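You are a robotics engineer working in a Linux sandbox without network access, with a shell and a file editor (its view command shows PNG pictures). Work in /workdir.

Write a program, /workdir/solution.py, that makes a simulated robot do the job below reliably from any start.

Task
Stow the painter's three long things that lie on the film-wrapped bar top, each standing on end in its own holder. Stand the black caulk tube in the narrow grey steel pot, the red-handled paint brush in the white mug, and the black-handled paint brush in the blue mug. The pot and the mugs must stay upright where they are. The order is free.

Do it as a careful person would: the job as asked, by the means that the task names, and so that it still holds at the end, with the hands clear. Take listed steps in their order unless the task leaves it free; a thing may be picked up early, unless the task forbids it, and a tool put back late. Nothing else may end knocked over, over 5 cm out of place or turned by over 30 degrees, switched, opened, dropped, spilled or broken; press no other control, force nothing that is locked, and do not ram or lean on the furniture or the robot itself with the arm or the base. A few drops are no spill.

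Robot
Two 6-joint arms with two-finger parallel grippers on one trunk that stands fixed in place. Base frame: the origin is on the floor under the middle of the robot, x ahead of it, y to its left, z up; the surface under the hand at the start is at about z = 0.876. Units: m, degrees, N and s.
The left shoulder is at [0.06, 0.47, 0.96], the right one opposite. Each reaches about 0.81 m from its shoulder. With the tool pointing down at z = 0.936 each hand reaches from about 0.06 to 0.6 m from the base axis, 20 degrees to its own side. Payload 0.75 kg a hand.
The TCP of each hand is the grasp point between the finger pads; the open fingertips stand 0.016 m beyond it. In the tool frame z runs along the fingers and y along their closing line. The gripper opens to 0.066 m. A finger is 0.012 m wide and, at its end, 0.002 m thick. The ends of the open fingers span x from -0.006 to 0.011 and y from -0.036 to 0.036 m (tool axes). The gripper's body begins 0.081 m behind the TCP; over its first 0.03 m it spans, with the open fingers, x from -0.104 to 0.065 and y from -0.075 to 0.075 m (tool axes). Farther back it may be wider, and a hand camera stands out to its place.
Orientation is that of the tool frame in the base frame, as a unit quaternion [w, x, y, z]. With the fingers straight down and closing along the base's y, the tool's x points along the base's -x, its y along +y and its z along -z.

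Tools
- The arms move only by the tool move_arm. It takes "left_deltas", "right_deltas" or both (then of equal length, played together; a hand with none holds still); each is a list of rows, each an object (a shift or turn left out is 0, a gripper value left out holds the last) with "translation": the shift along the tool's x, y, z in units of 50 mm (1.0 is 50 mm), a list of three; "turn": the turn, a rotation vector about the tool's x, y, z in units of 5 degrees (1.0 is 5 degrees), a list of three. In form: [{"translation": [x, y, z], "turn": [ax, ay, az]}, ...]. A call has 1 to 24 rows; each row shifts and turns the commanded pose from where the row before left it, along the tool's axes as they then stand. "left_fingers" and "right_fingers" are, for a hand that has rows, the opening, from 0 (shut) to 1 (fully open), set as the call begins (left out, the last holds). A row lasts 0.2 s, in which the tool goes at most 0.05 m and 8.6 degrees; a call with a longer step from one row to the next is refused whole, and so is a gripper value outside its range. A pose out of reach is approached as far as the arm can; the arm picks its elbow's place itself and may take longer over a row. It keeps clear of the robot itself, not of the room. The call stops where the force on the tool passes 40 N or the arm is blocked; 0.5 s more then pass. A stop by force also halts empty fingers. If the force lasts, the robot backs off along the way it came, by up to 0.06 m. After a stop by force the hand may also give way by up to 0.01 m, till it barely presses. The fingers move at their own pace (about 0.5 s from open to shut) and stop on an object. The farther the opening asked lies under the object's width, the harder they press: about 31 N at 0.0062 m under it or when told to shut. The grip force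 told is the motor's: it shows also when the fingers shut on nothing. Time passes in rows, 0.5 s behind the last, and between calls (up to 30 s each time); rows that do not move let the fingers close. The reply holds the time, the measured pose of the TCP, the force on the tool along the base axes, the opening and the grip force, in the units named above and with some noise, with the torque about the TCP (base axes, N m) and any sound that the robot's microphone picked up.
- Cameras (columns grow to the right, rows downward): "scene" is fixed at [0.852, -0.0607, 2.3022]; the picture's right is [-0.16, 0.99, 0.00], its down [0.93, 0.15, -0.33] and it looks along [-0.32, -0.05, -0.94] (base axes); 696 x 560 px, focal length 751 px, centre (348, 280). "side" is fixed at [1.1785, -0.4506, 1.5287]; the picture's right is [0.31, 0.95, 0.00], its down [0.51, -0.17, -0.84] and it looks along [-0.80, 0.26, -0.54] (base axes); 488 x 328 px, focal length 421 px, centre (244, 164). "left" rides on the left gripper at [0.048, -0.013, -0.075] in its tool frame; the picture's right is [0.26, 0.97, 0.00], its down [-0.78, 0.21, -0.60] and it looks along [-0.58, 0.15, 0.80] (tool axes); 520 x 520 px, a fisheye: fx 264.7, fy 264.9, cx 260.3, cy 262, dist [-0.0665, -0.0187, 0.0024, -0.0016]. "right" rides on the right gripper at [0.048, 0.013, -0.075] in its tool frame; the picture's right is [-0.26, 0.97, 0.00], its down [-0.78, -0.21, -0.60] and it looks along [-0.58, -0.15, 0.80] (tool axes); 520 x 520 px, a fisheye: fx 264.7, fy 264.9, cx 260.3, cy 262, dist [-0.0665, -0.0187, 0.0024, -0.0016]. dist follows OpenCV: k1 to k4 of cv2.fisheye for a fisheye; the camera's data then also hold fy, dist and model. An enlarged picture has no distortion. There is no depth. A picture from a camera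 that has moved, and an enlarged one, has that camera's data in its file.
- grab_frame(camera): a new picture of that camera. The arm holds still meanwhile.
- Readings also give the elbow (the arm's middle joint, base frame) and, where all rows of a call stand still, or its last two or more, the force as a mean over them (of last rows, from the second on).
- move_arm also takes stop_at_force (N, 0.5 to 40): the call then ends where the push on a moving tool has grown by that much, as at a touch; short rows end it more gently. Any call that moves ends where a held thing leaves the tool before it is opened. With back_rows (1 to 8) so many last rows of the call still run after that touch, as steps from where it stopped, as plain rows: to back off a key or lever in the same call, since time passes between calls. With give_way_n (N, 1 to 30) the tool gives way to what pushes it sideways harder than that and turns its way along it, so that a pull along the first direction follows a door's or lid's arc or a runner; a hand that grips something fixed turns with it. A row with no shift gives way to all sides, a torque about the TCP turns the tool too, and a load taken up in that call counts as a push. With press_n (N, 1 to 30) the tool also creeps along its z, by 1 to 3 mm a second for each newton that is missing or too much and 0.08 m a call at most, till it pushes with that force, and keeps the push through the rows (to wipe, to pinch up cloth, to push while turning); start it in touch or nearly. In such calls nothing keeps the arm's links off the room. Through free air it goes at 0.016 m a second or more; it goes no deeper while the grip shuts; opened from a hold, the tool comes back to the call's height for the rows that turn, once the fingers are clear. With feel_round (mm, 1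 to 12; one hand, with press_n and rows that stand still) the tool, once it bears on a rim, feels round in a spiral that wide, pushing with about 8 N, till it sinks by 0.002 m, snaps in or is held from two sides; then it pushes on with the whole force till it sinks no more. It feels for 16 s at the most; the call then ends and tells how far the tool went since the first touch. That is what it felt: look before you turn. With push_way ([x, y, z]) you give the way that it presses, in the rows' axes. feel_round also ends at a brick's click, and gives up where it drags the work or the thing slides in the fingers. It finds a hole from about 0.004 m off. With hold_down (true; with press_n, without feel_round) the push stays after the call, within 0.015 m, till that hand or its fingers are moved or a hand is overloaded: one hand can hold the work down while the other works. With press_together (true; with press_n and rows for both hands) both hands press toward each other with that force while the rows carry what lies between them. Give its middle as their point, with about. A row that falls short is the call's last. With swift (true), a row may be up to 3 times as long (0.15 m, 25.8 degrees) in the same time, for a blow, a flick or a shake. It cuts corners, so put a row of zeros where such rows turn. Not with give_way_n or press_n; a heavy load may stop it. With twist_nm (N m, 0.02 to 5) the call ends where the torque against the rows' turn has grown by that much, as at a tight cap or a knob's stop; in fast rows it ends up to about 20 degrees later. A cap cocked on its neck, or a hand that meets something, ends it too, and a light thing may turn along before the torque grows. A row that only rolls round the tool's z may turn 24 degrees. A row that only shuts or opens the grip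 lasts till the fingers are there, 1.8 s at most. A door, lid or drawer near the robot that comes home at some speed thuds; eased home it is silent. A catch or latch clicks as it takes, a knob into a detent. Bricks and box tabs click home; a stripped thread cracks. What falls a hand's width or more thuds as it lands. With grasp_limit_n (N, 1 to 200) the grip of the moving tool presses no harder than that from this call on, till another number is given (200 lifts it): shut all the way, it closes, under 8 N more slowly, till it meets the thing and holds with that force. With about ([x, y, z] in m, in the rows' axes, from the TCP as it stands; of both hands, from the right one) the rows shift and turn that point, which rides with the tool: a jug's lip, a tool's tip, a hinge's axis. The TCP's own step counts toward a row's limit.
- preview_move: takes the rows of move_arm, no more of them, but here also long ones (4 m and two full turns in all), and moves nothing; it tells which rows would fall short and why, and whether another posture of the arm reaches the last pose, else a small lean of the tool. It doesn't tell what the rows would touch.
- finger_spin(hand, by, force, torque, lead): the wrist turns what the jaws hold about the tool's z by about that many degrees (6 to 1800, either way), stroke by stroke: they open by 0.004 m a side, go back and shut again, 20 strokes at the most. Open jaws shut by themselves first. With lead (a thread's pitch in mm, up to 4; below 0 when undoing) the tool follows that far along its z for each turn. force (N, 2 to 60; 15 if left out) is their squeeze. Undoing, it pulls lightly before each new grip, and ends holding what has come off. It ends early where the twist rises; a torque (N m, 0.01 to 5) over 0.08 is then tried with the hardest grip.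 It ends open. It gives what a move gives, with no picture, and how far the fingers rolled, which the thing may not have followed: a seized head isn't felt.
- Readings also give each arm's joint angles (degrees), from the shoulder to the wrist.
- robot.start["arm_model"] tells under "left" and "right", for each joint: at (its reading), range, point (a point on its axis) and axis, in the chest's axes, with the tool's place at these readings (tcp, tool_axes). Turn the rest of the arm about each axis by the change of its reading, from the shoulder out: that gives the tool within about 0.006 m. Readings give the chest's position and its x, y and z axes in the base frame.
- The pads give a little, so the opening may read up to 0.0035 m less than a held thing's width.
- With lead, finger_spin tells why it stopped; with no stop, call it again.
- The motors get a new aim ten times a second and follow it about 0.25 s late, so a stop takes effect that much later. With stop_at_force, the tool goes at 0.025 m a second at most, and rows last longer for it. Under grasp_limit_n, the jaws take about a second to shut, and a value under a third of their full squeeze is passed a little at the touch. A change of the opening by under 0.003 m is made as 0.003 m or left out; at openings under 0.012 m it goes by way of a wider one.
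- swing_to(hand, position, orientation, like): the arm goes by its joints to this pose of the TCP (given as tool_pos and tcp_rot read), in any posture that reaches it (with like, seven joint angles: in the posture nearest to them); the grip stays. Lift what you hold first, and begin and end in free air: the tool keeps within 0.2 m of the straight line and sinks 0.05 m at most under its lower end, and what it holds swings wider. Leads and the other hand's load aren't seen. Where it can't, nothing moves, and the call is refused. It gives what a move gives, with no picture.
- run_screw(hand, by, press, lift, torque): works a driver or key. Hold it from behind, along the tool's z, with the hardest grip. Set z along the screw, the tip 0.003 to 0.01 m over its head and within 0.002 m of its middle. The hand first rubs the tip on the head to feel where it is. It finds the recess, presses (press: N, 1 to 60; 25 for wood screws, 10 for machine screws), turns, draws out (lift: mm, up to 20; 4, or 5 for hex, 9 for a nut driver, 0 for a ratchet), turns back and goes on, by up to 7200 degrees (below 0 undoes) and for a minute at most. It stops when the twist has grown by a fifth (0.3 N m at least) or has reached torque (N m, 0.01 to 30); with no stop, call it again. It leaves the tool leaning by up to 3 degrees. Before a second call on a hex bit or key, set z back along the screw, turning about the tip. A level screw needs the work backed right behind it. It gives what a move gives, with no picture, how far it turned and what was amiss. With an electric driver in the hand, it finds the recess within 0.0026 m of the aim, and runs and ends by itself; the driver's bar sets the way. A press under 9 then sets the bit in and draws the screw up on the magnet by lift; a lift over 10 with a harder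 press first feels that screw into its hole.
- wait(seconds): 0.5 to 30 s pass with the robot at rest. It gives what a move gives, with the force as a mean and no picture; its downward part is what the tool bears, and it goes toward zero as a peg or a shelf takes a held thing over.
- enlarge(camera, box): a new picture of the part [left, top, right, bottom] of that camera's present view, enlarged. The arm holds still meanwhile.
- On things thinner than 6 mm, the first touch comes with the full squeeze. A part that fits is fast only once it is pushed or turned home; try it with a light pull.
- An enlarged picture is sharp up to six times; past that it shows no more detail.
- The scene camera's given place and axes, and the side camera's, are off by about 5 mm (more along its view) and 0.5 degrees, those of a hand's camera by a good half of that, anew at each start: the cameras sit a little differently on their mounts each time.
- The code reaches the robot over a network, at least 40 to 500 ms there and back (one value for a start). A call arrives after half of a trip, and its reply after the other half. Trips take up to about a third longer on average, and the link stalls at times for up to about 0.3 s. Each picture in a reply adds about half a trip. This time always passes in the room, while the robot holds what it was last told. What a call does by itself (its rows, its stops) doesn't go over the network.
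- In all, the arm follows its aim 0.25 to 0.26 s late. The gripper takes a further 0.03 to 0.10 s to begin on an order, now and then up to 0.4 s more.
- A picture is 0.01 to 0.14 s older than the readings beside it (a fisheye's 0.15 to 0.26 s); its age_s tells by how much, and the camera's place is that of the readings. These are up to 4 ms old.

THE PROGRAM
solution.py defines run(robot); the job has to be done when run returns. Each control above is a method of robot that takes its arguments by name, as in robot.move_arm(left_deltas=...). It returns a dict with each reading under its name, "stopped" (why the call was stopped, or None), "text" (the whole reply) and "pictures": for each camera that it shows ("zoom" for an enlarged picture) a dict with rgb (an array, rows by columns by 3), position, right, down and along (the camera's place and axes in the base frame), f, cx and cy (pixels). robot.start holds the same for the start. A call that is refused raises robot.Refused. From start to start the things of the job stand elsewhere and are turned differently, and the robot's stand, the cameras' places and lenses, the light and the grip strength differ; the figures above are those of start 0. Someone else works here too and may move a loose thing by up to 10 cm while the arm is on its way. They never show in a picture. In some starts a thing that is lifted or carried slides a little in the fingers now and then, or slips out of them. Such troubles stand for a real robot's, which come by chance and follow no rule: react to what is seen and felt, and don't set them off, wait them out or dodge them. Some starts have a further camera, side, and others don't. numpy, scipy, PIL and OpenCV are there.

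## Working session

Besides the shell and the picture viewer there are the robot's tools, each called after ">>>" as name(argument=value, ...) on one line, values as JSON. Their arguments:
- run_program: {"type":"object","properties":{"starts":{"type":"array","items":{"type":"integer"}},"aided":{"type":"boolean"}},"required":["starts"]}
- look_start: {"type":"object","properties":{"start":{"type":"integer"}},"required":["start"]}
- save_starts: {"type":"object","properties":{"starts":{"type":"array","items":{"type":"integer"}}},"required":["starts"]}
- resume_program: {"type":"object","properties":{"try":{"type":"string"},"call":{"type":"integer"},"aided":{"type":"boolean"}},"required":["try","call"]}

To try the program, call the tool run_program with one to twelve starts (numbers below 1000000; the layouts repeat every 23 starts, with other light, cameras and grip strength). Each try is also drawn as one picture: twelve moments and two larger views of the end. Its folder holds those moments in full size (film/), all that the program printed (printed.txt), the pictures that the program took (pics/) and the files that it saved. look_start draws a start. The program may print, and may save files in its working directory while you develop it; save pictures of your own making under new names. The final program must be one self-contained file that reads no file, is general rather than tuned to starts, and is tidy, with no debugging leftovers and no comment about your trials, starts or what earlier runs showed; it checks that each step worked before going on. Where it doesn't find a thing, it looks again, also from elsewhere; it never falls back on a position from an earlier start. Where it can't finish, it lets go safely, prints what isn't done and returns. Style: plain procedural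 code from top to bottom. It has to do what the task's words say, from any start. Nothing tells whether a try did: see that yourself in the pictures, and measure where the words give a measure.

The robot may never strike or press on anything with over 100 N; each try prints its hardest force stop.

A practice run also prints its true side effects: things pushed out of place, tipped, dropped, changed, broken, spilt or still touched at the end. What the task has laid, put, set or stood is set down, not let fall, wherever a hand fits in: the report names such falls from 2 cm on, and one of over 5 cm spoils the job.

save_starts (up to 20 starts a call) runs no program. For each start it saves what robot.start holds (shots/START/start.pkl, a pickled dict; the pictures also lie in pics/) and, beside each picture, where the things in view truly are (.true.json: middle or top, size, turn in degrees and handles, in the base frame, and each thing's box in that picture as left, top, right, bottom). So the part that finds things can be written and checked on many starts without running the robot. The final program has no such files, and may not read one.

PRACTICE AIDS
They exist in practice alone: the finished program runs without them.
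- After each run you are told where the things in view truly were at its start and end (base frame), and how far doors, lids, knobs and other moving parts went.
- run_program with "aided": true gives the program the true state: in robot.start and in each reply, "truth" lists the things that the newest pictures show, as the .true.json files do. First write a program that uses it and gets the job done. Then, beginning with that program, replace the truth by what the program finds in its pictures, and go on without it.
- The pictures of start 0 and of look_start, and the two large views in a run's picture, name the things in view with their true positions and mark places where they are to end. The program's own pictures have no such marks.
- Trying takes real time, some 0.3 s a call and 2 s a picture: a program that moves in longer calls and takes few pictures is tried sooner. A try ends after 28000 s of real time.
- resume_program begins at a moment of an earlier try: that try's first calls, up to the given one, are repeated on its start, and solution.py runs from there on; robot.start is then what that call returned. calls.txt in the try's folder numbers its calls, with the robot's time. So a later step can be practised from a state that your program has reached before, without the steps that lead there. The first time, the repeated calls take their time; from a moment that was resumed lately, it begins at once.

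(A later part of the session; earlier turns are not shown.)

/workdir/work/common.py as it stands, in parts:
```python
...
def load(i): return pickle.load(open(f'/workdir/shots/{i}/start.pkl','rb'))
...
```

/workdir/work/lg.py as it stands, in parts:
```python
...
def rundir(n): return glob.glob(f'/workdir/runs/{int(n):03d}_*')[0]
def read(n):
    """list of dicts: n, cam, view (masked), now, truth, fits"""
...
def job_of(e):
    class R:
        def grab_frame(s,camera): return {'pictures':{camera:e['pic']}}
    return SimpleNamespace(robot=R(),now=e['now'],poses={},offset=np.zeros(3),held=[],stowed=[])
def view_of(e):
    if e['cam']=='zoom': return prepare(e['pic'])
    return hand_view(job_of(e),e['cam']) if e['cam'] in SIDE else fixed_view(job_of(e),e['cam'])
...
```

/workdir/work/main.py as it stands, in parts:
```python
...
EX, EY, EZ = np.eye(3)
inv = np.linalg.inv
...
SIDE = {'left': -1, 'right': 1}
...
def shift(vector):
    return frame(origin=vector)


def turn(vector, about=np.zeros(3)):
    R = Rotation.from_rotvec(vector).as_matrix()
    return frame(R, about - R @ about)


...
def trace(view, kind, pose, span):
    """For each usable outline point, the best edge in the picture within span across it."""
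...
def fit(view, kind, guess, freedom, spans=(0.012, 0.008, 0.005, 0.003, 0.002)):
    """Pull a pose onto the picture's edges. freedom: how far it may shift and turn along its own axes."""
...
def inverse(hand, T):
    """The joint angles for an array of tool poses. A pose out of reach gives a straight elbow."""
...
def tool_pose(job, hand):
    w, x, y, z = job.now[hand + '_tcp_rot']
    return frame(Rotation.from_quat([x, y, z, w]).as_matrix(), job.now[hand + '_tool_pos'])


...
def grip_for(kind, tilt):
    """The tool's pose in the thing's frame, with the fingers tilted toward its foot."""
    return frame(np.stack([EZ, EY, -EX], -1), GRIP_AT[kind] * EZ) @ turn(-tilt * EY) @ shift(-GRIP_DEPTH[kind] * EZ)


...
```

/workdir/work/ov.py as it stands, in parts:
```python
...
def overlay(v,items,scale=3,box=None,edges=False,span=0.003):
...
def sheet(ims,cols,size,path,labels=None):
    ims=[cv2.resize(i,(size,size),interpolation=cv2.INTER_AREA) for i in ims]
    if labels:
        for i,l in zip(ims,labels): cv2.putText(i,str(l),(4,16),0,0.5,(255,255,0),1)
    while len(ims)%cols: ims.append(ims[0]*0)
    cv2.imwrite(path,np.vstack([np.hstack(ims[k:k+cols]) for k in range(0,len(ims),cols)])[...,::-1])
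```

View /workdir/work/a.png

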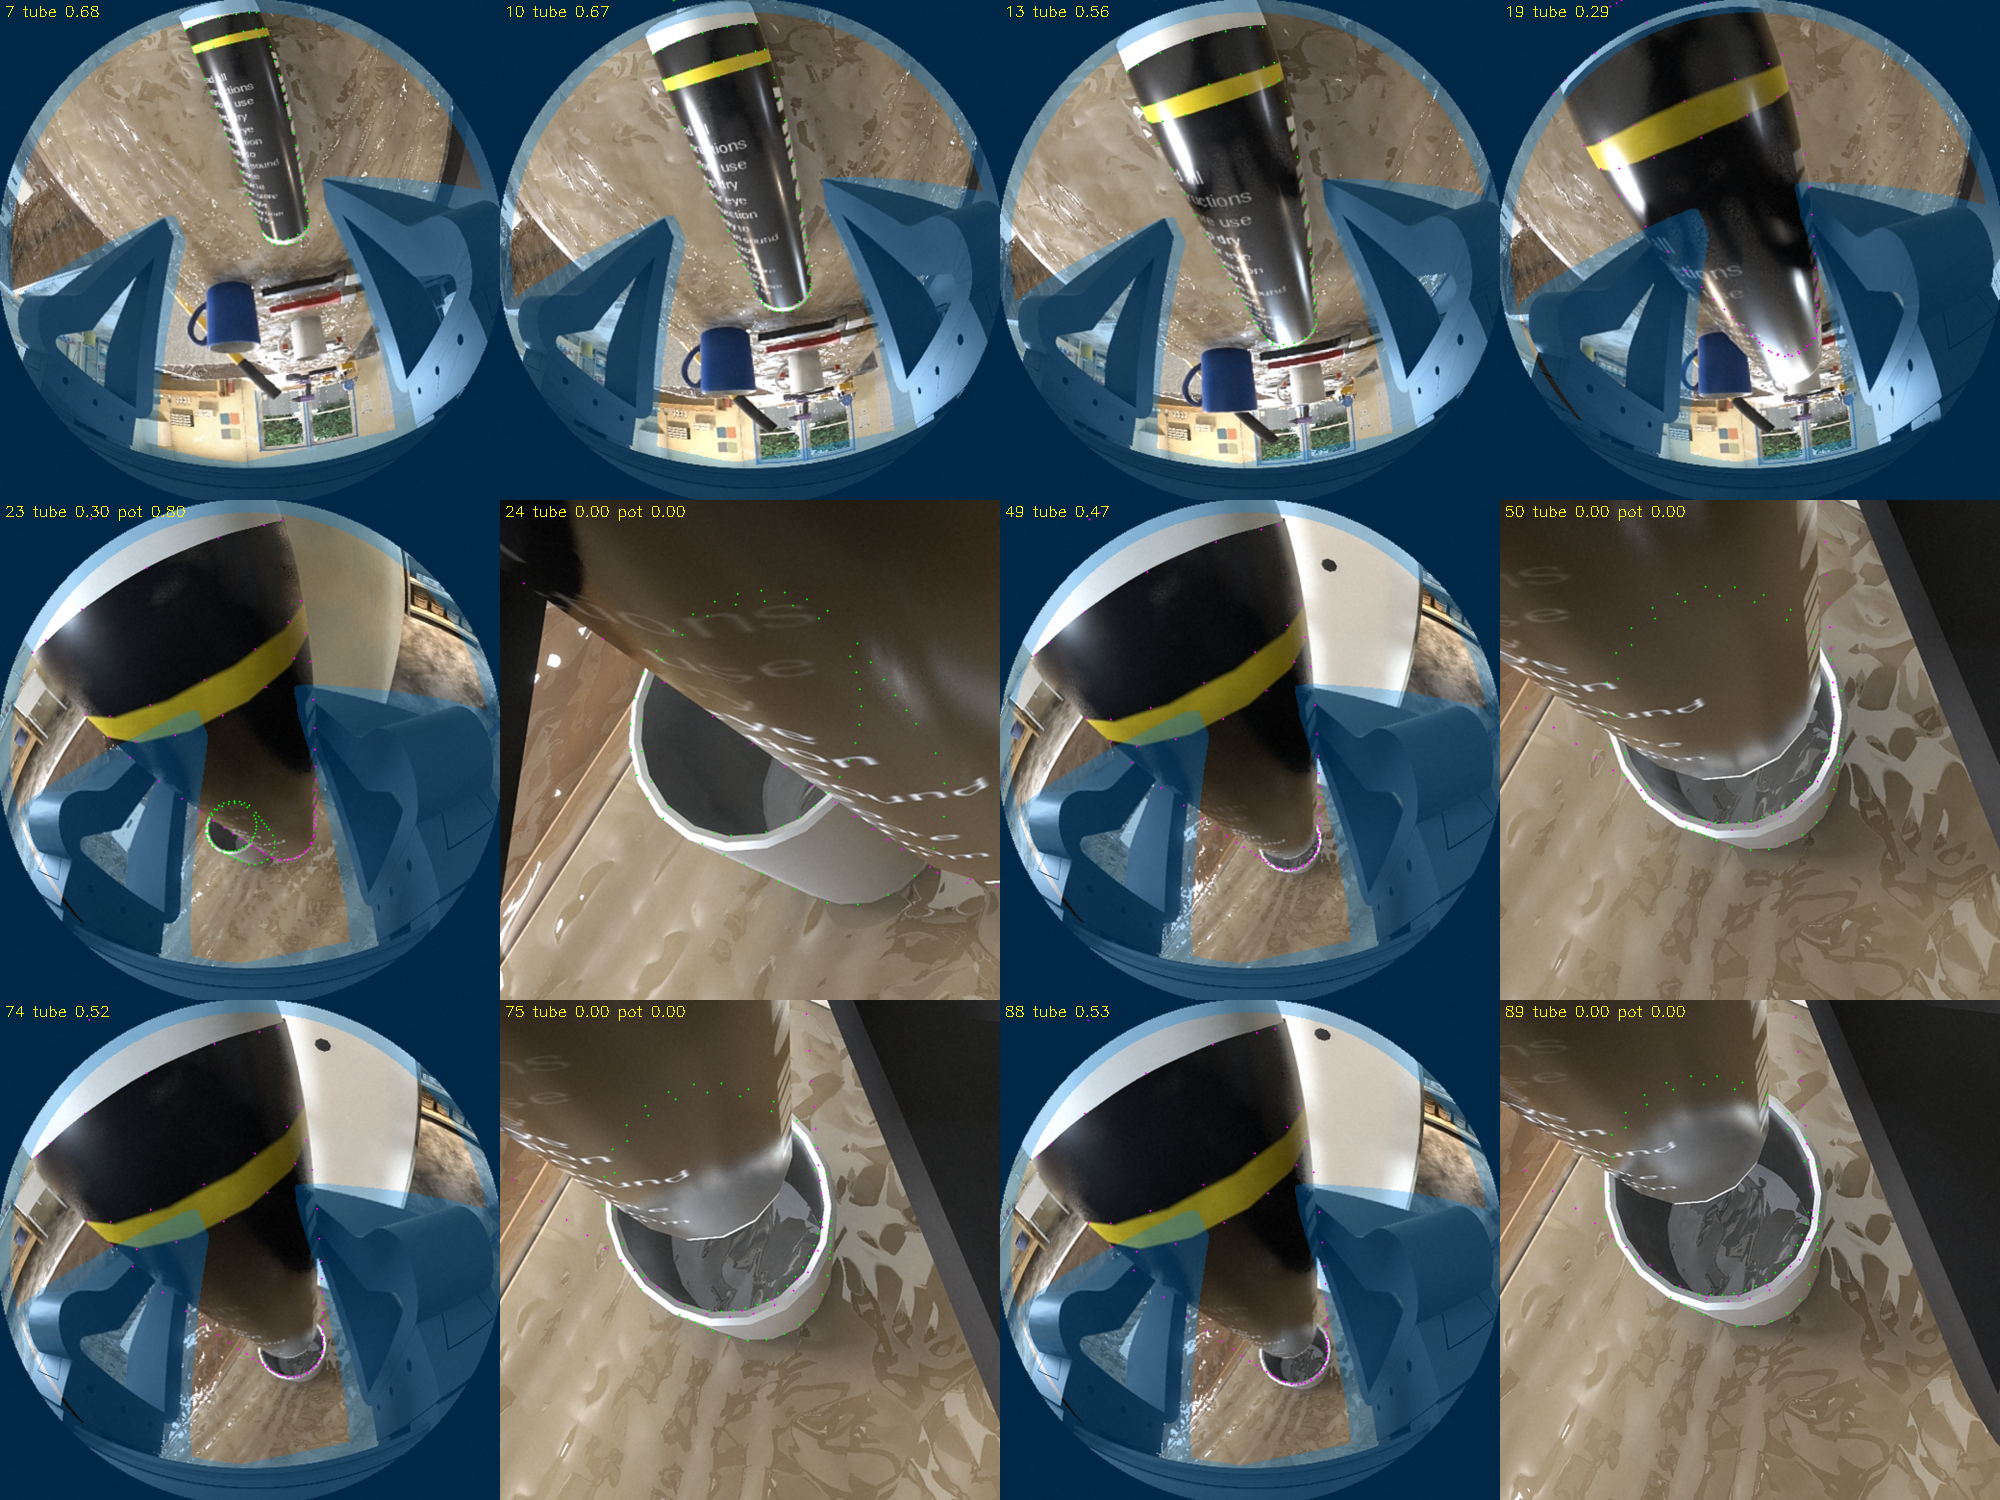

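```bash
cd /workdir/work; cat > st.py <<'E'
from lg import *
L=pickle.load(open(rundir(sys.argv[1])+'/log.pkl','rb'))
a,b=int(sys.argv[2]),int(sys.argv[3])
now=None; cmd={}
np.set_printoptions(precision=1,suppress=True,linewidth=200)
for e in L:
    if e[0]!='call': continue
    if now is None:
        now=e[4]; j=SimpleNamespace(now=now); cmd={h:tool_pose(j,h) for h in SIDE}; continue
    if e[2]!='move_arm': continue
    h='left' if 'left_deltas' in e[3] else 'right'
    c0=cmd[h].copy()
    for r in e[3][h+'_deltas']:
        cmd[h]=cmd[h]@shift(np.array(r['translation'])*.05)@turn(np.radians(np.array(r.get('turn',[0,0,0]))*5))
    j0=SimpleNamespace(now=now); now=e[4]; j=SimpleNamespace(now=now)
    t0,t=tool_pose(j0,h),tool_pose(j,h)
    if now['stopped']: cmd[h]=t
    if a<=e[1]<=b:
        qc=np.degrees(inverse(h,cmd[h])); qm=np.degrees(inverse(h,t)); q0=np.degrees(inverse(h,t0)); qc0=np.degrees(inverse(h,c0))
        print(e[1],'dcmd',(cmd[h]-c0)[:3,3]*1000,'dpos',(t-t0)[:3,3]*1000,'dqc',np.array2string(qc-qc0,precision=2),'dq',np.array2string(qm-q0,precision=2),'lag',np.array2string(qc-qm,precision=2))
E
python3 st.py 9 22 73; cat ov.py
```

```text
22 dcmd [ 7.6  1.  -7.2] dpos [ 4.7 -0.1 -0.6] dqc [-0.13  1.64 -0.22 -1.54 -0.4  -0.26] dq [-0.05  0.83 -0.16 -1.65 -0.32 -0.28] lag [ 0.15  0.01 -0.67 -1.97  0.04  0.02]
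25 dcmd [70.  11.7 -6.7] dpos [71.7 13.9 -7. ] dqc [ -2.71  17.06 -27.52   4.81   1.92 -12.66] dq [ -2.56  17.1  -27.26   4.4    1.78 -12.35] lag [-0.   -0.03 -0.93 -1.56  0.18 -0.29]
26 dcmd [-1.8 -2.3 -1.2] dpos [-0.2 -1.8 -1.5] dqc [-0.16 -0.31  0.52  0.27  0.28  0.22] dq [-0.19  0.04  0.02  0.29  0.16 -0.08] lag [ 0.04 -0.38 -0.43 -1.58  0.3   0.01]
27 dcmd [-1.7 -0.4  0.3] dpos [-0.1 -0.1 -0.3] dqc [ 0.04 -0.34  0.5  -0.02  0.12  0.3 ] dq [-0.    0.01  0.02  0.01  0.04  0.11] lag [ 0.08 -0.74  0.06 -1.62  0.37  0.21]
28 dcmd [-1.6 -0.3  0.6] dpos [-0.3 -0.2 -4.2] dqc [ 0.04 -0.35  0.48 -0.03  0.07  0.19] dq [ 0.02  0.02  0.77 -0.17 -0.03  0.43] lag [ 0.11 -1.11 -0.23 -1.48  0.47 -0.03]
29 dcmd [-1.4 -0.1  4.8] dpos [-0.4 -0.5 -0.2] dqc [ 0.04 -0.37 -0.3   0.13  0.1  -0.24] dq [-0.04  0.09 -0.21  0.13  0.27 -0.17] lag [ 0.18 -1.56 -0.32 -1.48  0.3  -0.1 ]
30 dcmd [-1.   0.4  5. ] dpos [-0.3 -0.2  0.8] dqc [ 0.07 -0.45 -0.09  0.   -0.17 -0.07] dq [ 0.   -0.07  0.01 -0.05  0.03  0.06] lag [ 0.25 -1.94 -0.42 -1.43  0.09 -0.24]
31 dcmd [-0.7  0.6  4.2] dpos [0.1 0.1 0.4] dqc [ 0.07 -0.38 -0.09  0.05 -0.21 -0.13] dq [-0.   -0.01 -0.06  0.04 -0.04 -0.46] lag [ 0.33 -2.31 -0.44 -1.42 -0.08  0.09]
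32 dcmd [-0.9  0.5  3.8] dpos [1.  1.3 0.8] dqc [ 0.07 -0.38 -0.01  0.01 -0.17  0.34] dq [ 0.06  0.11 -0.31  0.05 -0.2   0.06] lag [ 0.33 -2.79 -0.14 -1.46 -0.05  0.37]
33 dcmd [-1.8 -0.8  2.9] dpos [-0.5  0.1  0.8] dqc [ 0.01 -0.49  0.3  -0.04  0.03  0.28] dq [ 0.03 -0.17  0.13  0.01 -0.03  0.33] lag [ 0.31 -3.11  0.03 -1.51  0.01  0.32]
34 dcmd [-1.3 -0.9  2.1] dpos [-1.4 -0.5  4.6] dqc [-0.02 -0.32  0.16 -0.05  0.06 -0.06] dq [ 0.   -0.46 -0.06  0.08  0.02 -0.04] lag [ 0.29 -2.97  0.25 -1.64  0.05  0.3 ]
35 dcmd [ 0.4 -0.5 -2.4] dpos [-0.3 -0.2  0.2] dqc [-0.04  0.15  0.21 -0.12  0.05 -0.02] dq [ 0.01 -0.14  0.3  -0.16 -0.1   0.24] lag [ 0.23 -2.67  0.17 -1.6   0.2   0.04]
36 dcmd [ 0.7 -0.3 -2.6] dpos [-0.8 -0.7 -3.3] dqc [-0.05  0.29 -0.08  0.04  0.14 -0.26] dq [-0.03 -0.04  0.58  0.03  0.13  0.17] lag [ 0.21 -2.34 -0.49 -1.59  0.2  -0.39]
37 dcmd [ 1.7  0.4 -7.5] dpos [ 0.1 -0.1  0.3] dqc [-0.04  0.02  1.45 -0.27 -0.73  1.24] dq [-0.02  0.09 -0.24  0.05  0.11  0.12] lag [ 0.18 -2.41  1.2  -1.91 -0.64  0.73]
38 dcmd [ 1.6  0.5 -7.8] dpos [  1.9   1.3 -10.4] dqc [-0.03 -0.01  1.59 -0.34 -0.81  1.09] dq [-0.01 -0.06  2.04 -0.13 -1.2   1.38] lag [ 0.16 -2.36  0.75 -2.12 -0.25  0.43]
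39 dcmd [-0.8 -0.7  2.6] dpos [-0.2 -0.8  1.6] dqc [ 0.01  0.01 -0.37 -0.2   0.35 -0.28] dq [ 0.01 -0.13  0.25 -0.58 -0.07  0.22] lag [ 0.16 -2.22  0.13 -1.74  0.17 -0.08]
40 dcmd [-0.5  0.1  1. ] dpos [-0.4  0.  -0.5] dqc [ 0.    0.14 -0.63  0.38  0.41 -0.51] dq [-0.    0.1  -0.23  0.23  0.28 -0.71] lag [ 0.16 -2.19 -0.26 -1.6   0.3   0.12]
41 dcmd [-0.1  0.1  1.5] dpos [-0.8 -0.8  1.5] dqc [-0.    0.04 -0.4   0.14  0.14  0.2 ] dq [-0.02 -0.1  -0.07 -0.06  0.21  0.1 ] lag [ 0.18 -2.04 -0.58 -1.4   0.23  0.22]
42 dcmd [0.8 0.9 0. ] dpos [-0.1  0.4  2. ] dqc [ 0.02  0.14 -0.33  0.2  -0.07  0.1 ] dq [ 0.03 -0.   -0.42  0.15  0.11  0.1 ] lag [ 0.17 -1.9  -0.49 -1.35  0.04  0.22]
43 dcmd [ 1.   0.5 -2. ] dpos [ 0.4  0.5 -0.4] dqc [-0.02  0.15  0.09  0.05 -0.18  0.  ] dq [-0.02 -0.03 -0.    0.26 -0.19  0.13] lag [ 0.18 -1.72 -0.39 -1.56  0.04  0.09]
44 dcmd [ 0.5 -0.1 -1.6] dpos [0.  0.  0.2] dqc [ 0.    0.17  0.1  -0.21  0.   -0.13] dq [-0.01 -0.07  0.05  0.06 -0.08  0.03] lag [ 0.19 -1.48 -0.34 -1.83  0.13 -0.06]
45 dcmd [ 0.5 -0.1 -1.8] dpos [-0.1 -0.5  0.5] dqc [ 0.01  0.24  0.05 -0.27  0.09 -0.15] dq [ 0.    0.04 -0.02 -0.26  0.11  0.02] lag [ 0.2  -1.28 -0.27 -1.85  0.11 -0.23]
46 dcmd [ 0.6  0.4 -2.3] dpos [0.1 0.  0.1] dqc [ 0.01  0.2   0.08 -0.02 -0.02 -0.17] dq [-0.01  0.02 -0.09  0.06  0.01 -0.37] lag [ 0.23 -1.1  -0.1  -1.92  0.08 -0.03]
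47 dcmd [ 0.5  0.4 -2.4] dpos [ 0.  -0.1  0.1] dqc [ 0.02  0.18  0.17 -0.08 -0.03  0.2 ] dq [-0.01 -0.01 -0.    0.   -0.   -0.02] lag [ 0.26 -0.92  0.07 -2.    0.06  0.19]
48 dcmd [ 0.5  0.5 -2.5] dpos [ 0.  -0.2 -0.3] dqc [ 0.03  0.19  0.17 -0.08 -0.02  0.22] dq [ 0.   -0.01  0.15 -0.15 -0.04  0.31] lag [ 0.3  -0.72  0.08 -1.94  0.07  0.1 ]
51 dcmd [ 1.4 -1.1 -7.2] dpos [  2.5  -1.6 -11.5] dqc [ 0.11 -0.64  4.05 -3.12 -1.84  4.5 ] dq [ 0.07 -0.11  3.96 -3.26 -1.76  4.46] lag [ 0.34 -1.24  0.17 -1.8  -0.02  0.13]
52 dcmd [-1.4  0.8  4.2] dpos [ 0.1  1.2 -0.5] dqc [ 0.11 -0.53  0.09  0.13 -0.14  0.02] dq [ 0.1   0.02  0.05  0.   -0.07  0.08] lag [ 0.34 -1.8   0.21 -1.68 -0.09  0.08]
53 dcmd [-1.5 -0.4  4.7] dpos [ 0.4  1.2 -0.5] dqc [ 0.01 -0.56  0.04  0.13 -0.08 -0.06] dq [ 0.09  0.03  0.05 -0.01 -0.16  0.07] lag [ 0.26 -2.39  0.2  -1.53 -0.   -0.05]
54 dcmd [-2.  -1.6  5.2] dpos [-0.2  0.1 -0.4] dqc [-0.08 -0.58 -0.03  0.15  0.09 -0.14] dq [ 0.01  0.    0.03  0.06  0.05 -0.19] lag [ 0.17 -2.97  0.14 -1.45  0.04  0.01]
55 dcmd [-1.9 -1.8  5.6] dpos [-2.8 -1.2  6.2] dqc [-0.09 -0.58 -0.05  0.08  0.04  0.06] dq [-0.02 -0.98  0.47  0.14 -0.1   0.19] lag [ 0.1  -2.57 -0.38 -1.51  0.18 -0.12]
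56 dcmd [ 1.3 -0.6 -0.5] dpos [ 0.3 -1.1  0.2] dqc [-0.09  0.39 -0.52 -0.06  0.13 -0.13] dq [-0.13 -0.04  0.04  0.02 -0.12 -0.05] lag [ 0.13 -2.13 -0.94 -1.58  0.43 -0.19]
57 dcmd [ 1.   0.5 -0.7] dpos [-0.8 -0.9  5. ] dqc [ 0.03  0.44 -0.56 -0.08  0.25 -0.08] dq [-0.02 -0.   -0.9   0.06  0.55 -0.39] lag [ 0.18 -1.69 -0.61 -1.72  0.13  0.13]
58 dcmd [ 2.   1.4 -5.7] dpos [0.  0.  0.3] dqc [ 0.04  0.45  0.34 -0.14 -0.28  0.32] dq [ 0.01 -0.03  0.04 -0.06 -0.04  0.42] lag [ 0.22 -1.21 -0.31 -1.8  -0.11  0.03]
59 dcmd [ 2.   1.3 -6. ] dpos [0.8 0.4 0.1] dqc [ 0.03  0.48  0.3  -0.08 -0.25 -0.09] dq [-0.01  0.05 -0.09  0.03 -0.21 -0.09] lag [ 0.27 -0.78  0.08 -1.91 -0.15  0.02]
60 dcmd [ 1.1  0.9 -6.1] dpos [ 0.8  0.8 -1.1] dqc [ 0.05  0.43  0.4  -0.11 -0.03 -0.  ] dq [ 0.02 -0.04  0.33 -0.09 -0.42  0.08] lag [ 0.29 -0.31  0.15 -1.92  0.24 -0.06]
61 dcmd [ 0.2  0.1 -5. ] dpos [ 0.4 -0.3 -9.4] dqc [ 0.03  0.47  0.08 -0.02  0.38 -0.08] dq [ 0.    0.65  0.58 -0.18  0.34  0.12] lag [ 0.32 -0.5  -0.35 -1.76  0.27 -0.27]
62 dcmd [-0.4  0.6  4.3] dpos [0.1 1.  1. ] dqc [ 0.06 -0.18 -0.52  0.16  0.03 -0.22] dq [ 0.1   0.08 -0.31  0.    0.1  -0.44] lag [ 0.28 -0.76 -0.57 -1.61  0.2  -0.05]
63 dcmd [-0.2 -0.5 -4.4] dpos [ 0.3  0.2 -2.7] dqc [-0.07 -0.35  1.41 -0.15 -0.6   1.71] dq [-0.   -0.05  0.6  -0.1  -0.33  1.24] lag [ 0.21 -1.06  0.24 -1.66 -0.07  0.42]
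64 dcmd [-0.6 -0.7 -1.7] dpos [-0.1  0.2 -3.4] dqc [-0.06 -0.29  0.8  -0.05 -0.28  0.46] dq [ 0.01 -0.    0.56  0.03 -0.17  0.44] lag [ 0.15 -1.35  0.48 -1.74 -0.19  0.44]
65 dcmd [-0.6 -0.8  1.7] dpos [-0.1  0.  -0.3] dqc [-0.05 -0.29  0.24 -0.08 -0.12  0.02] dq [ 0.   -0.03  0.1  -0.02 -0.02  0.07] lag [ 0.09 -1.62  0.62 -1.81 -0.29  0.39]
66 dcmd [-0.5 -0.8  2. ] dpos [ 0.3 -0.5 -1.1] dqc [-0.06 -0.27  0.14 -0.06 -0.1  -0.05] dq [-0.08 -0.06  0.28  0.01 -0.23  0.23] lag [ 0.11 -1.83  0.47 -1.88 -0.15  0.1 ]
67 dcmd [-0.9 -0.3  3.1] dpos [ 0.2 -0.1 -0.5] dqc [ 0.03 -0.21 -0.14 -0.08  0.13 -0.29] dq [-0.01  0.11 -0.06 -0.06  0.06 -0.  ] lag [ 0.15 -2.15  0.39 -1.9  -0.08 -0.18]
68 dcmd [-1.1 -0.2  3.5] dpos [-0.1 -0.1  0.1] dqc [ 0.04 -0.31 -0.09 -0.02  0.08 -0.29] dq [-0.   -0.03  0.05 -0.03 -0.01 -0.42] lag [ 0.18 -2.43  0.25 -1.88  0.   -0.05]
69 dcmd [-1.  -0.1  3.4] dpos [-0.3 -0.4  0.9] dqc [ 0.04 -0.28 -0.14  0.01  0.08  0.13] dq [-0.01 -0.13  0.14 -0.15 -0.04  0.11] lag [ 0.23 -2.58 -0.03 -1.72  0.12 -0.03]
70 dcmd [-0.7  0.3  2.5] dpos [-0.1  0.1 -0.3] dqc [ 0.05 -0.15 -0.28  0.16  0.12  0.03] dq [-0.    0.01 -0.05  0.15  0.04 -0.14] lag [ 0.28 -2.73 -0.26 -1.72  0.2   0.14]
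71 dcmd [-0.6  0.1  2.8] dpos [-0.1  0.   0.5] dqc [ 0.05 -0.16 -0.23  0.    0.08  0.17] dq [ 0.02  0.01 -0.04 -0.12  0.07  0.16] lag [ 0.3  -2.9  -0.45 -1.6   0.21  0.15]
72 dcmd [-0.5  0.1  2.3] dpos [-0.2  0.   1.2] dqc [ 0.02 -0.17 -0.18  0.12  0.01  0.01] dq [-0.   -0.11 -0.07  0.09 -0.02 -0.12] lag [ 0.33 -2.96 -0.57 -1.57  0.25  0.28]
73 dcmd [-0.2  0.1  1.2] dpos [-0.6  0.   2.4] dqc [ 0.02 -0.06 -0.12  0.03  0.03  0.13] dq [ 0.03 -0.22 -0.03 -0.02  0.01  0.35] lag [ 0.32 -2.8  -0.65 -1.52  0.27  0.06]
from main import *
def overlay(v,items,scale=3,box=None,edges=False,span=0.003):
    im=cv2.resize(v['rgb'],None,fx=scale,fy=scale,interpolation=cv2.INTER_CUBIC)
    if 'clear' in v:
        m=cv2.resize(v['clear'],None,fx=scale,fy=scale,interpolation=cv2.INTER_NEAREST)<0.5
        im[m]=(im[m]*0.7+np.array([0,40,70])).astype(np.uint8)
    allp=[]
    for kind,pose,*c in items:
        _,at,n,_=drawn(v,kind,pose,lambda X:project(v,X))
        for a in at: cv2.circle(im,tuple(np.rint((a+0.5)*scale-0.5).astype(int).clip(-9999,9999).tolist()),2,c[0] if c else (0,255,0),-1)
        allp.append(at)
    if box=='auto':
        p=np.vstack(allp); c=(p.min(0)+p.max(0))/2; h=max((p.max(0)-p.min(0)).max()/2*1.2,20)
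        M=np.array([[1,0,-(c[0]-h)*scale],[0,1,-(c[1]-h)*scale]]); im=cv2.warpAffine(im,M,(int(2*h*scale),)*2)
    return im
def sheet(ims,cols,size,path,labels=None):
    ims=[cv2.resize(i,(size,size),interpolation=cv2.INTER_AREA) for i in ims]
    if labels:
        for i,l in zip(ims,labels): cv2.putText(i,str(l),(4,16),0,0.5,(255,255,0),1)
    while len(ims)%cols: ims.append(ims[0]*0)
    cv2.imwrite(path,np.vstack([np.hstack(ims[k:k+cols]) for k in range(0,len(ims),cols)])[...,::-1])
```

```bash
cd /workdir/work; cat > h1.py <<'E'
from lg import *
import time
E={e['n']:e for e in read(9)}
ims=[];lab=[]
for n in (19,23):
    e=E[n]; v=view_of(e); job=job_of(e); tool=tool_pose(job,'right'); grip=grip_for('tube',np.radians(15))
    freedom=np.array((0.004, 0.003, 0.008, 0.02, 0.08, 0.02))
    res=[]
    t=time.time()
    for swing in np.arange(-16,17,4):
        for slid in (-0.015,0,0.015):
            s,p=fit(v,'tube',tool@turn(np.radians(swing)*EY)@inv(grip)@shift(slid*EZ),freedom)
            g=inv(p)@tool; ed=trace(v,'tube',p,0.002)
            hits = ed['strength'] * np.exp(-0.5 * (ed['offset'] / np.hypot(1.2, 0.0008 * ed['scale'])) ** 2)
            res.append((s,p))
            print(n,swing,slid,'%.2f'%s,np.round(g[:3,3]*1000,1),'tilt %.1f side %.1f'%(np.degrees(np.arcsin(-g[2,2])),np.degrees(np.arcsin(g[2,1]))),'flank %.1f/%d foot %.1f ring %.1f/%d'%(hits[:28].sum(),ed['usable'][:28].sum(),hits[34:50].sum(),hits[50:].sum(),ed['usable'][50:].sum()))
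    print(time.time()-t)
    ims.append(overlay(v,[('tube',max(res,key=lambda r:r[0])[1],(255,0,255))],2)); lab.append(n)
sheet(ims,2,1000,'a.png',lab)
E
OMP_NUM_THREADS=1 python3 h1.py
```

```text
19 -16 -0.015 0.10 [ -3.4   3.2 136.3] tilt -2.0 side 0.9 flank 7.7/23 foot 4.0 ring 5.2/21
19 -16 0 0.12 [ -2.3   1.6 133.9] tilt 3.7 side 0.5 flank 5.6/21 foot 5.8 ring 6.4/21
19 -16 0.015 0.08 [ -3.6   2.2 111.2] tilt 0.7 side 1.3 flank 6.1/22 foot 3.8 ring 0.3/7
19 -12 -0.015 0.13 [ -3.5   2.  133.6] tilt 4.2 side 0.2 flank 5.6/22 foot 6.0 ring 7.2/21
19 -12 0 0.28 [ -8.3   3.1 132. ] tilt 6.4 side -0.5 flank 5.2/21 foot 6.1 ring 10.5/16
19 -12 0.015 0.08 [ -1.    3.  118.9] tilt 0.8 side -0.3 flank 6.5/22 foot 6.2 ring 0.3/14
19 -8 -0.015 0.13 [ -3.1  -0.8 132.7] tilt 5.6 side -1.5 flank 4.0/19 foot 5.8 ring 8.2/21
19 -8 0 0.20 [ -4.7   1.8 131.4] tilt 8.1 side -0.4 flank 4.1/20 foot 4.2 ring 9.7/20
19 -8 0.015 0.07 [ -0.2   1.7 114.4] tilt 7.1 side 0.7 flank 5.5/22 foot 3.5 ring 0.3/9
19 -4 -0.015 0.05 [ -1.9   2.5 153.3] tilt 8.4 side -1.0 flank 5.7/21 foot 3.9 ring 5.8/17
19 -4 0 0.27 [ -4.5   2.4 129.2] tilt 11.8 side -0.3 flank 6.3/21 foot 3.7 ring 11.0/14
19 -4 0.015 0.27 [ -4.9   2.4 129. ] tilt 11.9 side -0.4 flank 6.5/21 foot 3.7 ring 11.2/14
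19 0 -0.015 0.05 [  1.4   1.8 152.2] tilt 11.7 side -0.6 flank 5.1/21 foot 3.5 ring 5.8/17
19 0 0 0.22 [  0.9  -0.9 130.5] tilt 11.3 side -1.4 flank 3.8/19 foot 3.5 ring 8.9/21
19 0 0.015 0.22 [  0.6  -1.7 130.1] tilt 11.9 side -1.8 flank 4.2/18 foot 2.4 ring 8.1/18
19 4 -0.015 0.05 [  1.2   1.8 152. ] tilt 11.9 side -0.6 flank 5.1/21 foot 3.3 ring 5.8/17
19 4 0 0.26 [  0.4   0.8 125.8] tilt 18.6 side -0.6 flank 5.2/21 foot 1.4 ring 9.3/14
19 4 0.015 0.27 [ -0.5   0.9 124.8] tilt 19.4 side -0.4 flank 5.3/19 foot 1.4 ring 8.7/14
19 8 -0.015 0.06 [ -0.7   0.6 144.4] tilt 20.7 side -0.2 flank 6.4/20 foot 1.4 ring 4.8/15
19 8 0 0.29 [  0.4   1.3 124.6] tilt 20.2 side -0.4 flank 6.8/20 foot 1.7 ring 8.8/14
19 8 0.015 0.28 [  0.2   0.9 124.2] tilt 20.6 side -0.4 flank 6.6/20 foot 1.7 ring 8.4/14
19 12 -0.015 0.05 [  1.6   0.2 142.1] tilt 24.2 side 0.5 flank 5.5/21 foot 1.8 ring 3.8/15
19 12 0 0.26 [  1.3   1.1 123.2] tilt 22.4 side -0.2 flank 5.9/20 foot 1.5 ring 8.2/14
19 12 0.015 0.27 [  0.6   1.2 123.3] tilt 21.9 side 0.0 flank 6.5/20 foot 1.2 ring 8.3/14
19 16 -0.015 0.05 [ -0.2   0.3 140.4] tilt 24.9 side 0.2 flank 5.5/20 foot 1.9 ring 3.7/15
19 16 0 0.06 [ -4.7   0.3 133.4] tilt 29.1 side 0.5 flank 6.6/21 foot 1.9 ring 3.9/15
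19 16 0.015 0.26 [  1.5   1.1 122.3] tilt 23.6 side 0.1 flank 5.6/20 foot 1.9 ring 7.7/14
0.31540703773498535
23 -16 -0.015 0.23 [-14.3   1.4 134.5] tilt 14.1 side -0.8 flank 3.4/20 foot 0.9 ring 15.2/19
23 -16 0 0.05 [ -6.   -0.  117.4] tilt 0.1 side -0.8 flank 3.3/19 foot 1.2 ring 3.4/14
23 -16 0.015 0.04 [ -6.2   0.7 117.3] tilt 1.0 side 0.3 flank 2.6/20 foot 0.8 ring 3.5/14
23 -12 -0.015 0.24 [-13.1   2.2 133.4] tilt 15.7 side 0.0 flank 4.0/20 foot 2.8 ring 15.4/19
23 -12 0 0.05 [ -6.2   1.7 117. ] tilt 3.0 side 0.3 flank 2.8/21 foot 1.0 ring 3.7/12
23 -12 0.015 0.06 [ -3.    3.4 115.8] tilt 6.1 side 1.3 flank 3.7/22 foot 2.4 ring 3.9/13
23 -8 -0.015 0.24 [-12.6   2.  133.1] tilt 16.3 side -0.2 flank 3.8/21 foot 3.3 ring 15.7/19
23 -8 0 0.05 [ -4.3   2.7 115.5] tilt 7.6 side 0.8 flank 3.4/22 foot 1.7 ring 3.8/9
23 -8 0.015 0.05 [ -4.4   2.8 115.8] tilt 7.1 side 1.3 flank 3.7/22 foot 2.6 ring 3.7/11
23 -4 -0.015 0.24 [-12.4   1.9 132.8] tilt 16.6 side -0.3 flank 3.7/20 foot 3.0 ring 15.8/19
23 -4 0 0.24 [-12.3   2.3 132.7] tilt 16.8 side 0.1 flank 4.3/20 foot 2.4 ring 15.7/19
23 -4 0.015 0.05 [ -2.3   0.8 114. ] tilt 11.1 side 0.4 flank 2.0/20 foot 2.0 ring 4.0/7
23 0 -0.015 0.25 [-12.    2.7 132.3] tilt 17.2 side 0.5 flank 5.3/20 foot 2.8 ring 14.7/18
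23 0 0 0.26 [-12.    2.8 132.2] tilt 17.3 side 0.6 flank 5.4/20 foot 2.9 ring 14.6/18
23 0 0.015 0.12 [ -4.9   3.3 110. ] tilt 20.2 side -0.1 flank 5.6/21 foot 4.9 ring 4.7/7
23 4 -0.015 0.26 [ -7.    2.  129.1] tilt 22.8 side 0.3 flank 4.0/21 foot 5.5 ring 15.2/18
23 4 0 0.28 [ -7.1   2.1 129.1] tilt 22.8 side 0.4 flank 3.9/20 foot 5.5 ring 15.1/18
23 4 0.015 0.11 [ -5.9   1.8 109.4] tilt 20.9 side 0.6 flank 4.6/20 foot 5.0 ring 4.1/7
23 8 -0.015 0.30 [ -7.    2.  129.1] tilt 22.8 side 0.3 flank 4.0/21 foot 5.4 ring 15.2/18
23 8 0 0.28 [ -7.1   2.1 129.1] tilt 22.8 side 0.4 flank 3.9/20 foot 5.4 ring 15.1/18
23 8 0.015 0.10 [ -5.6   1.  109.4] tilt 21.1 side -0.1 flank 4.0/20 foot 5.7 ring 4.3/7
23 12 -0.015 0.03 [ -3.    0.8 146.4] tilt 28.1 side -0.2 flank 2.7/21 foot 3.3 ring 4.2/12
23 12 0 0.24 [ -4.2   1.5 127.6] tilt 25.9 side 0.1 flank 5.0/20 foot 1.7 ring 14.5/17
23 12 0.015 0.22 [ -3.6   1.4 127.2] tilt 26.5 side 0.0 flank 4.0/20 foot 2.5 ring 14.4/17
23 16 -0.015 0.03 [ -3.    0.8 146.4] tilt 28.1 side -0.2 flank 2.7/21 foot 3.3 ring 4.2/12
23 16 0 0.22 [ -3.6   1.4 127.3] tilt 26.5 side 0.0 flank 4.0/20 foot 2.5 ring 14.5/17
23 16 0.015 0.22 [ -3.6   1.4 127.2] tilt 26.5 side 0.0 flank 4.0/20 foot 2.5 ring 14.4/17
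0.313720703125
```

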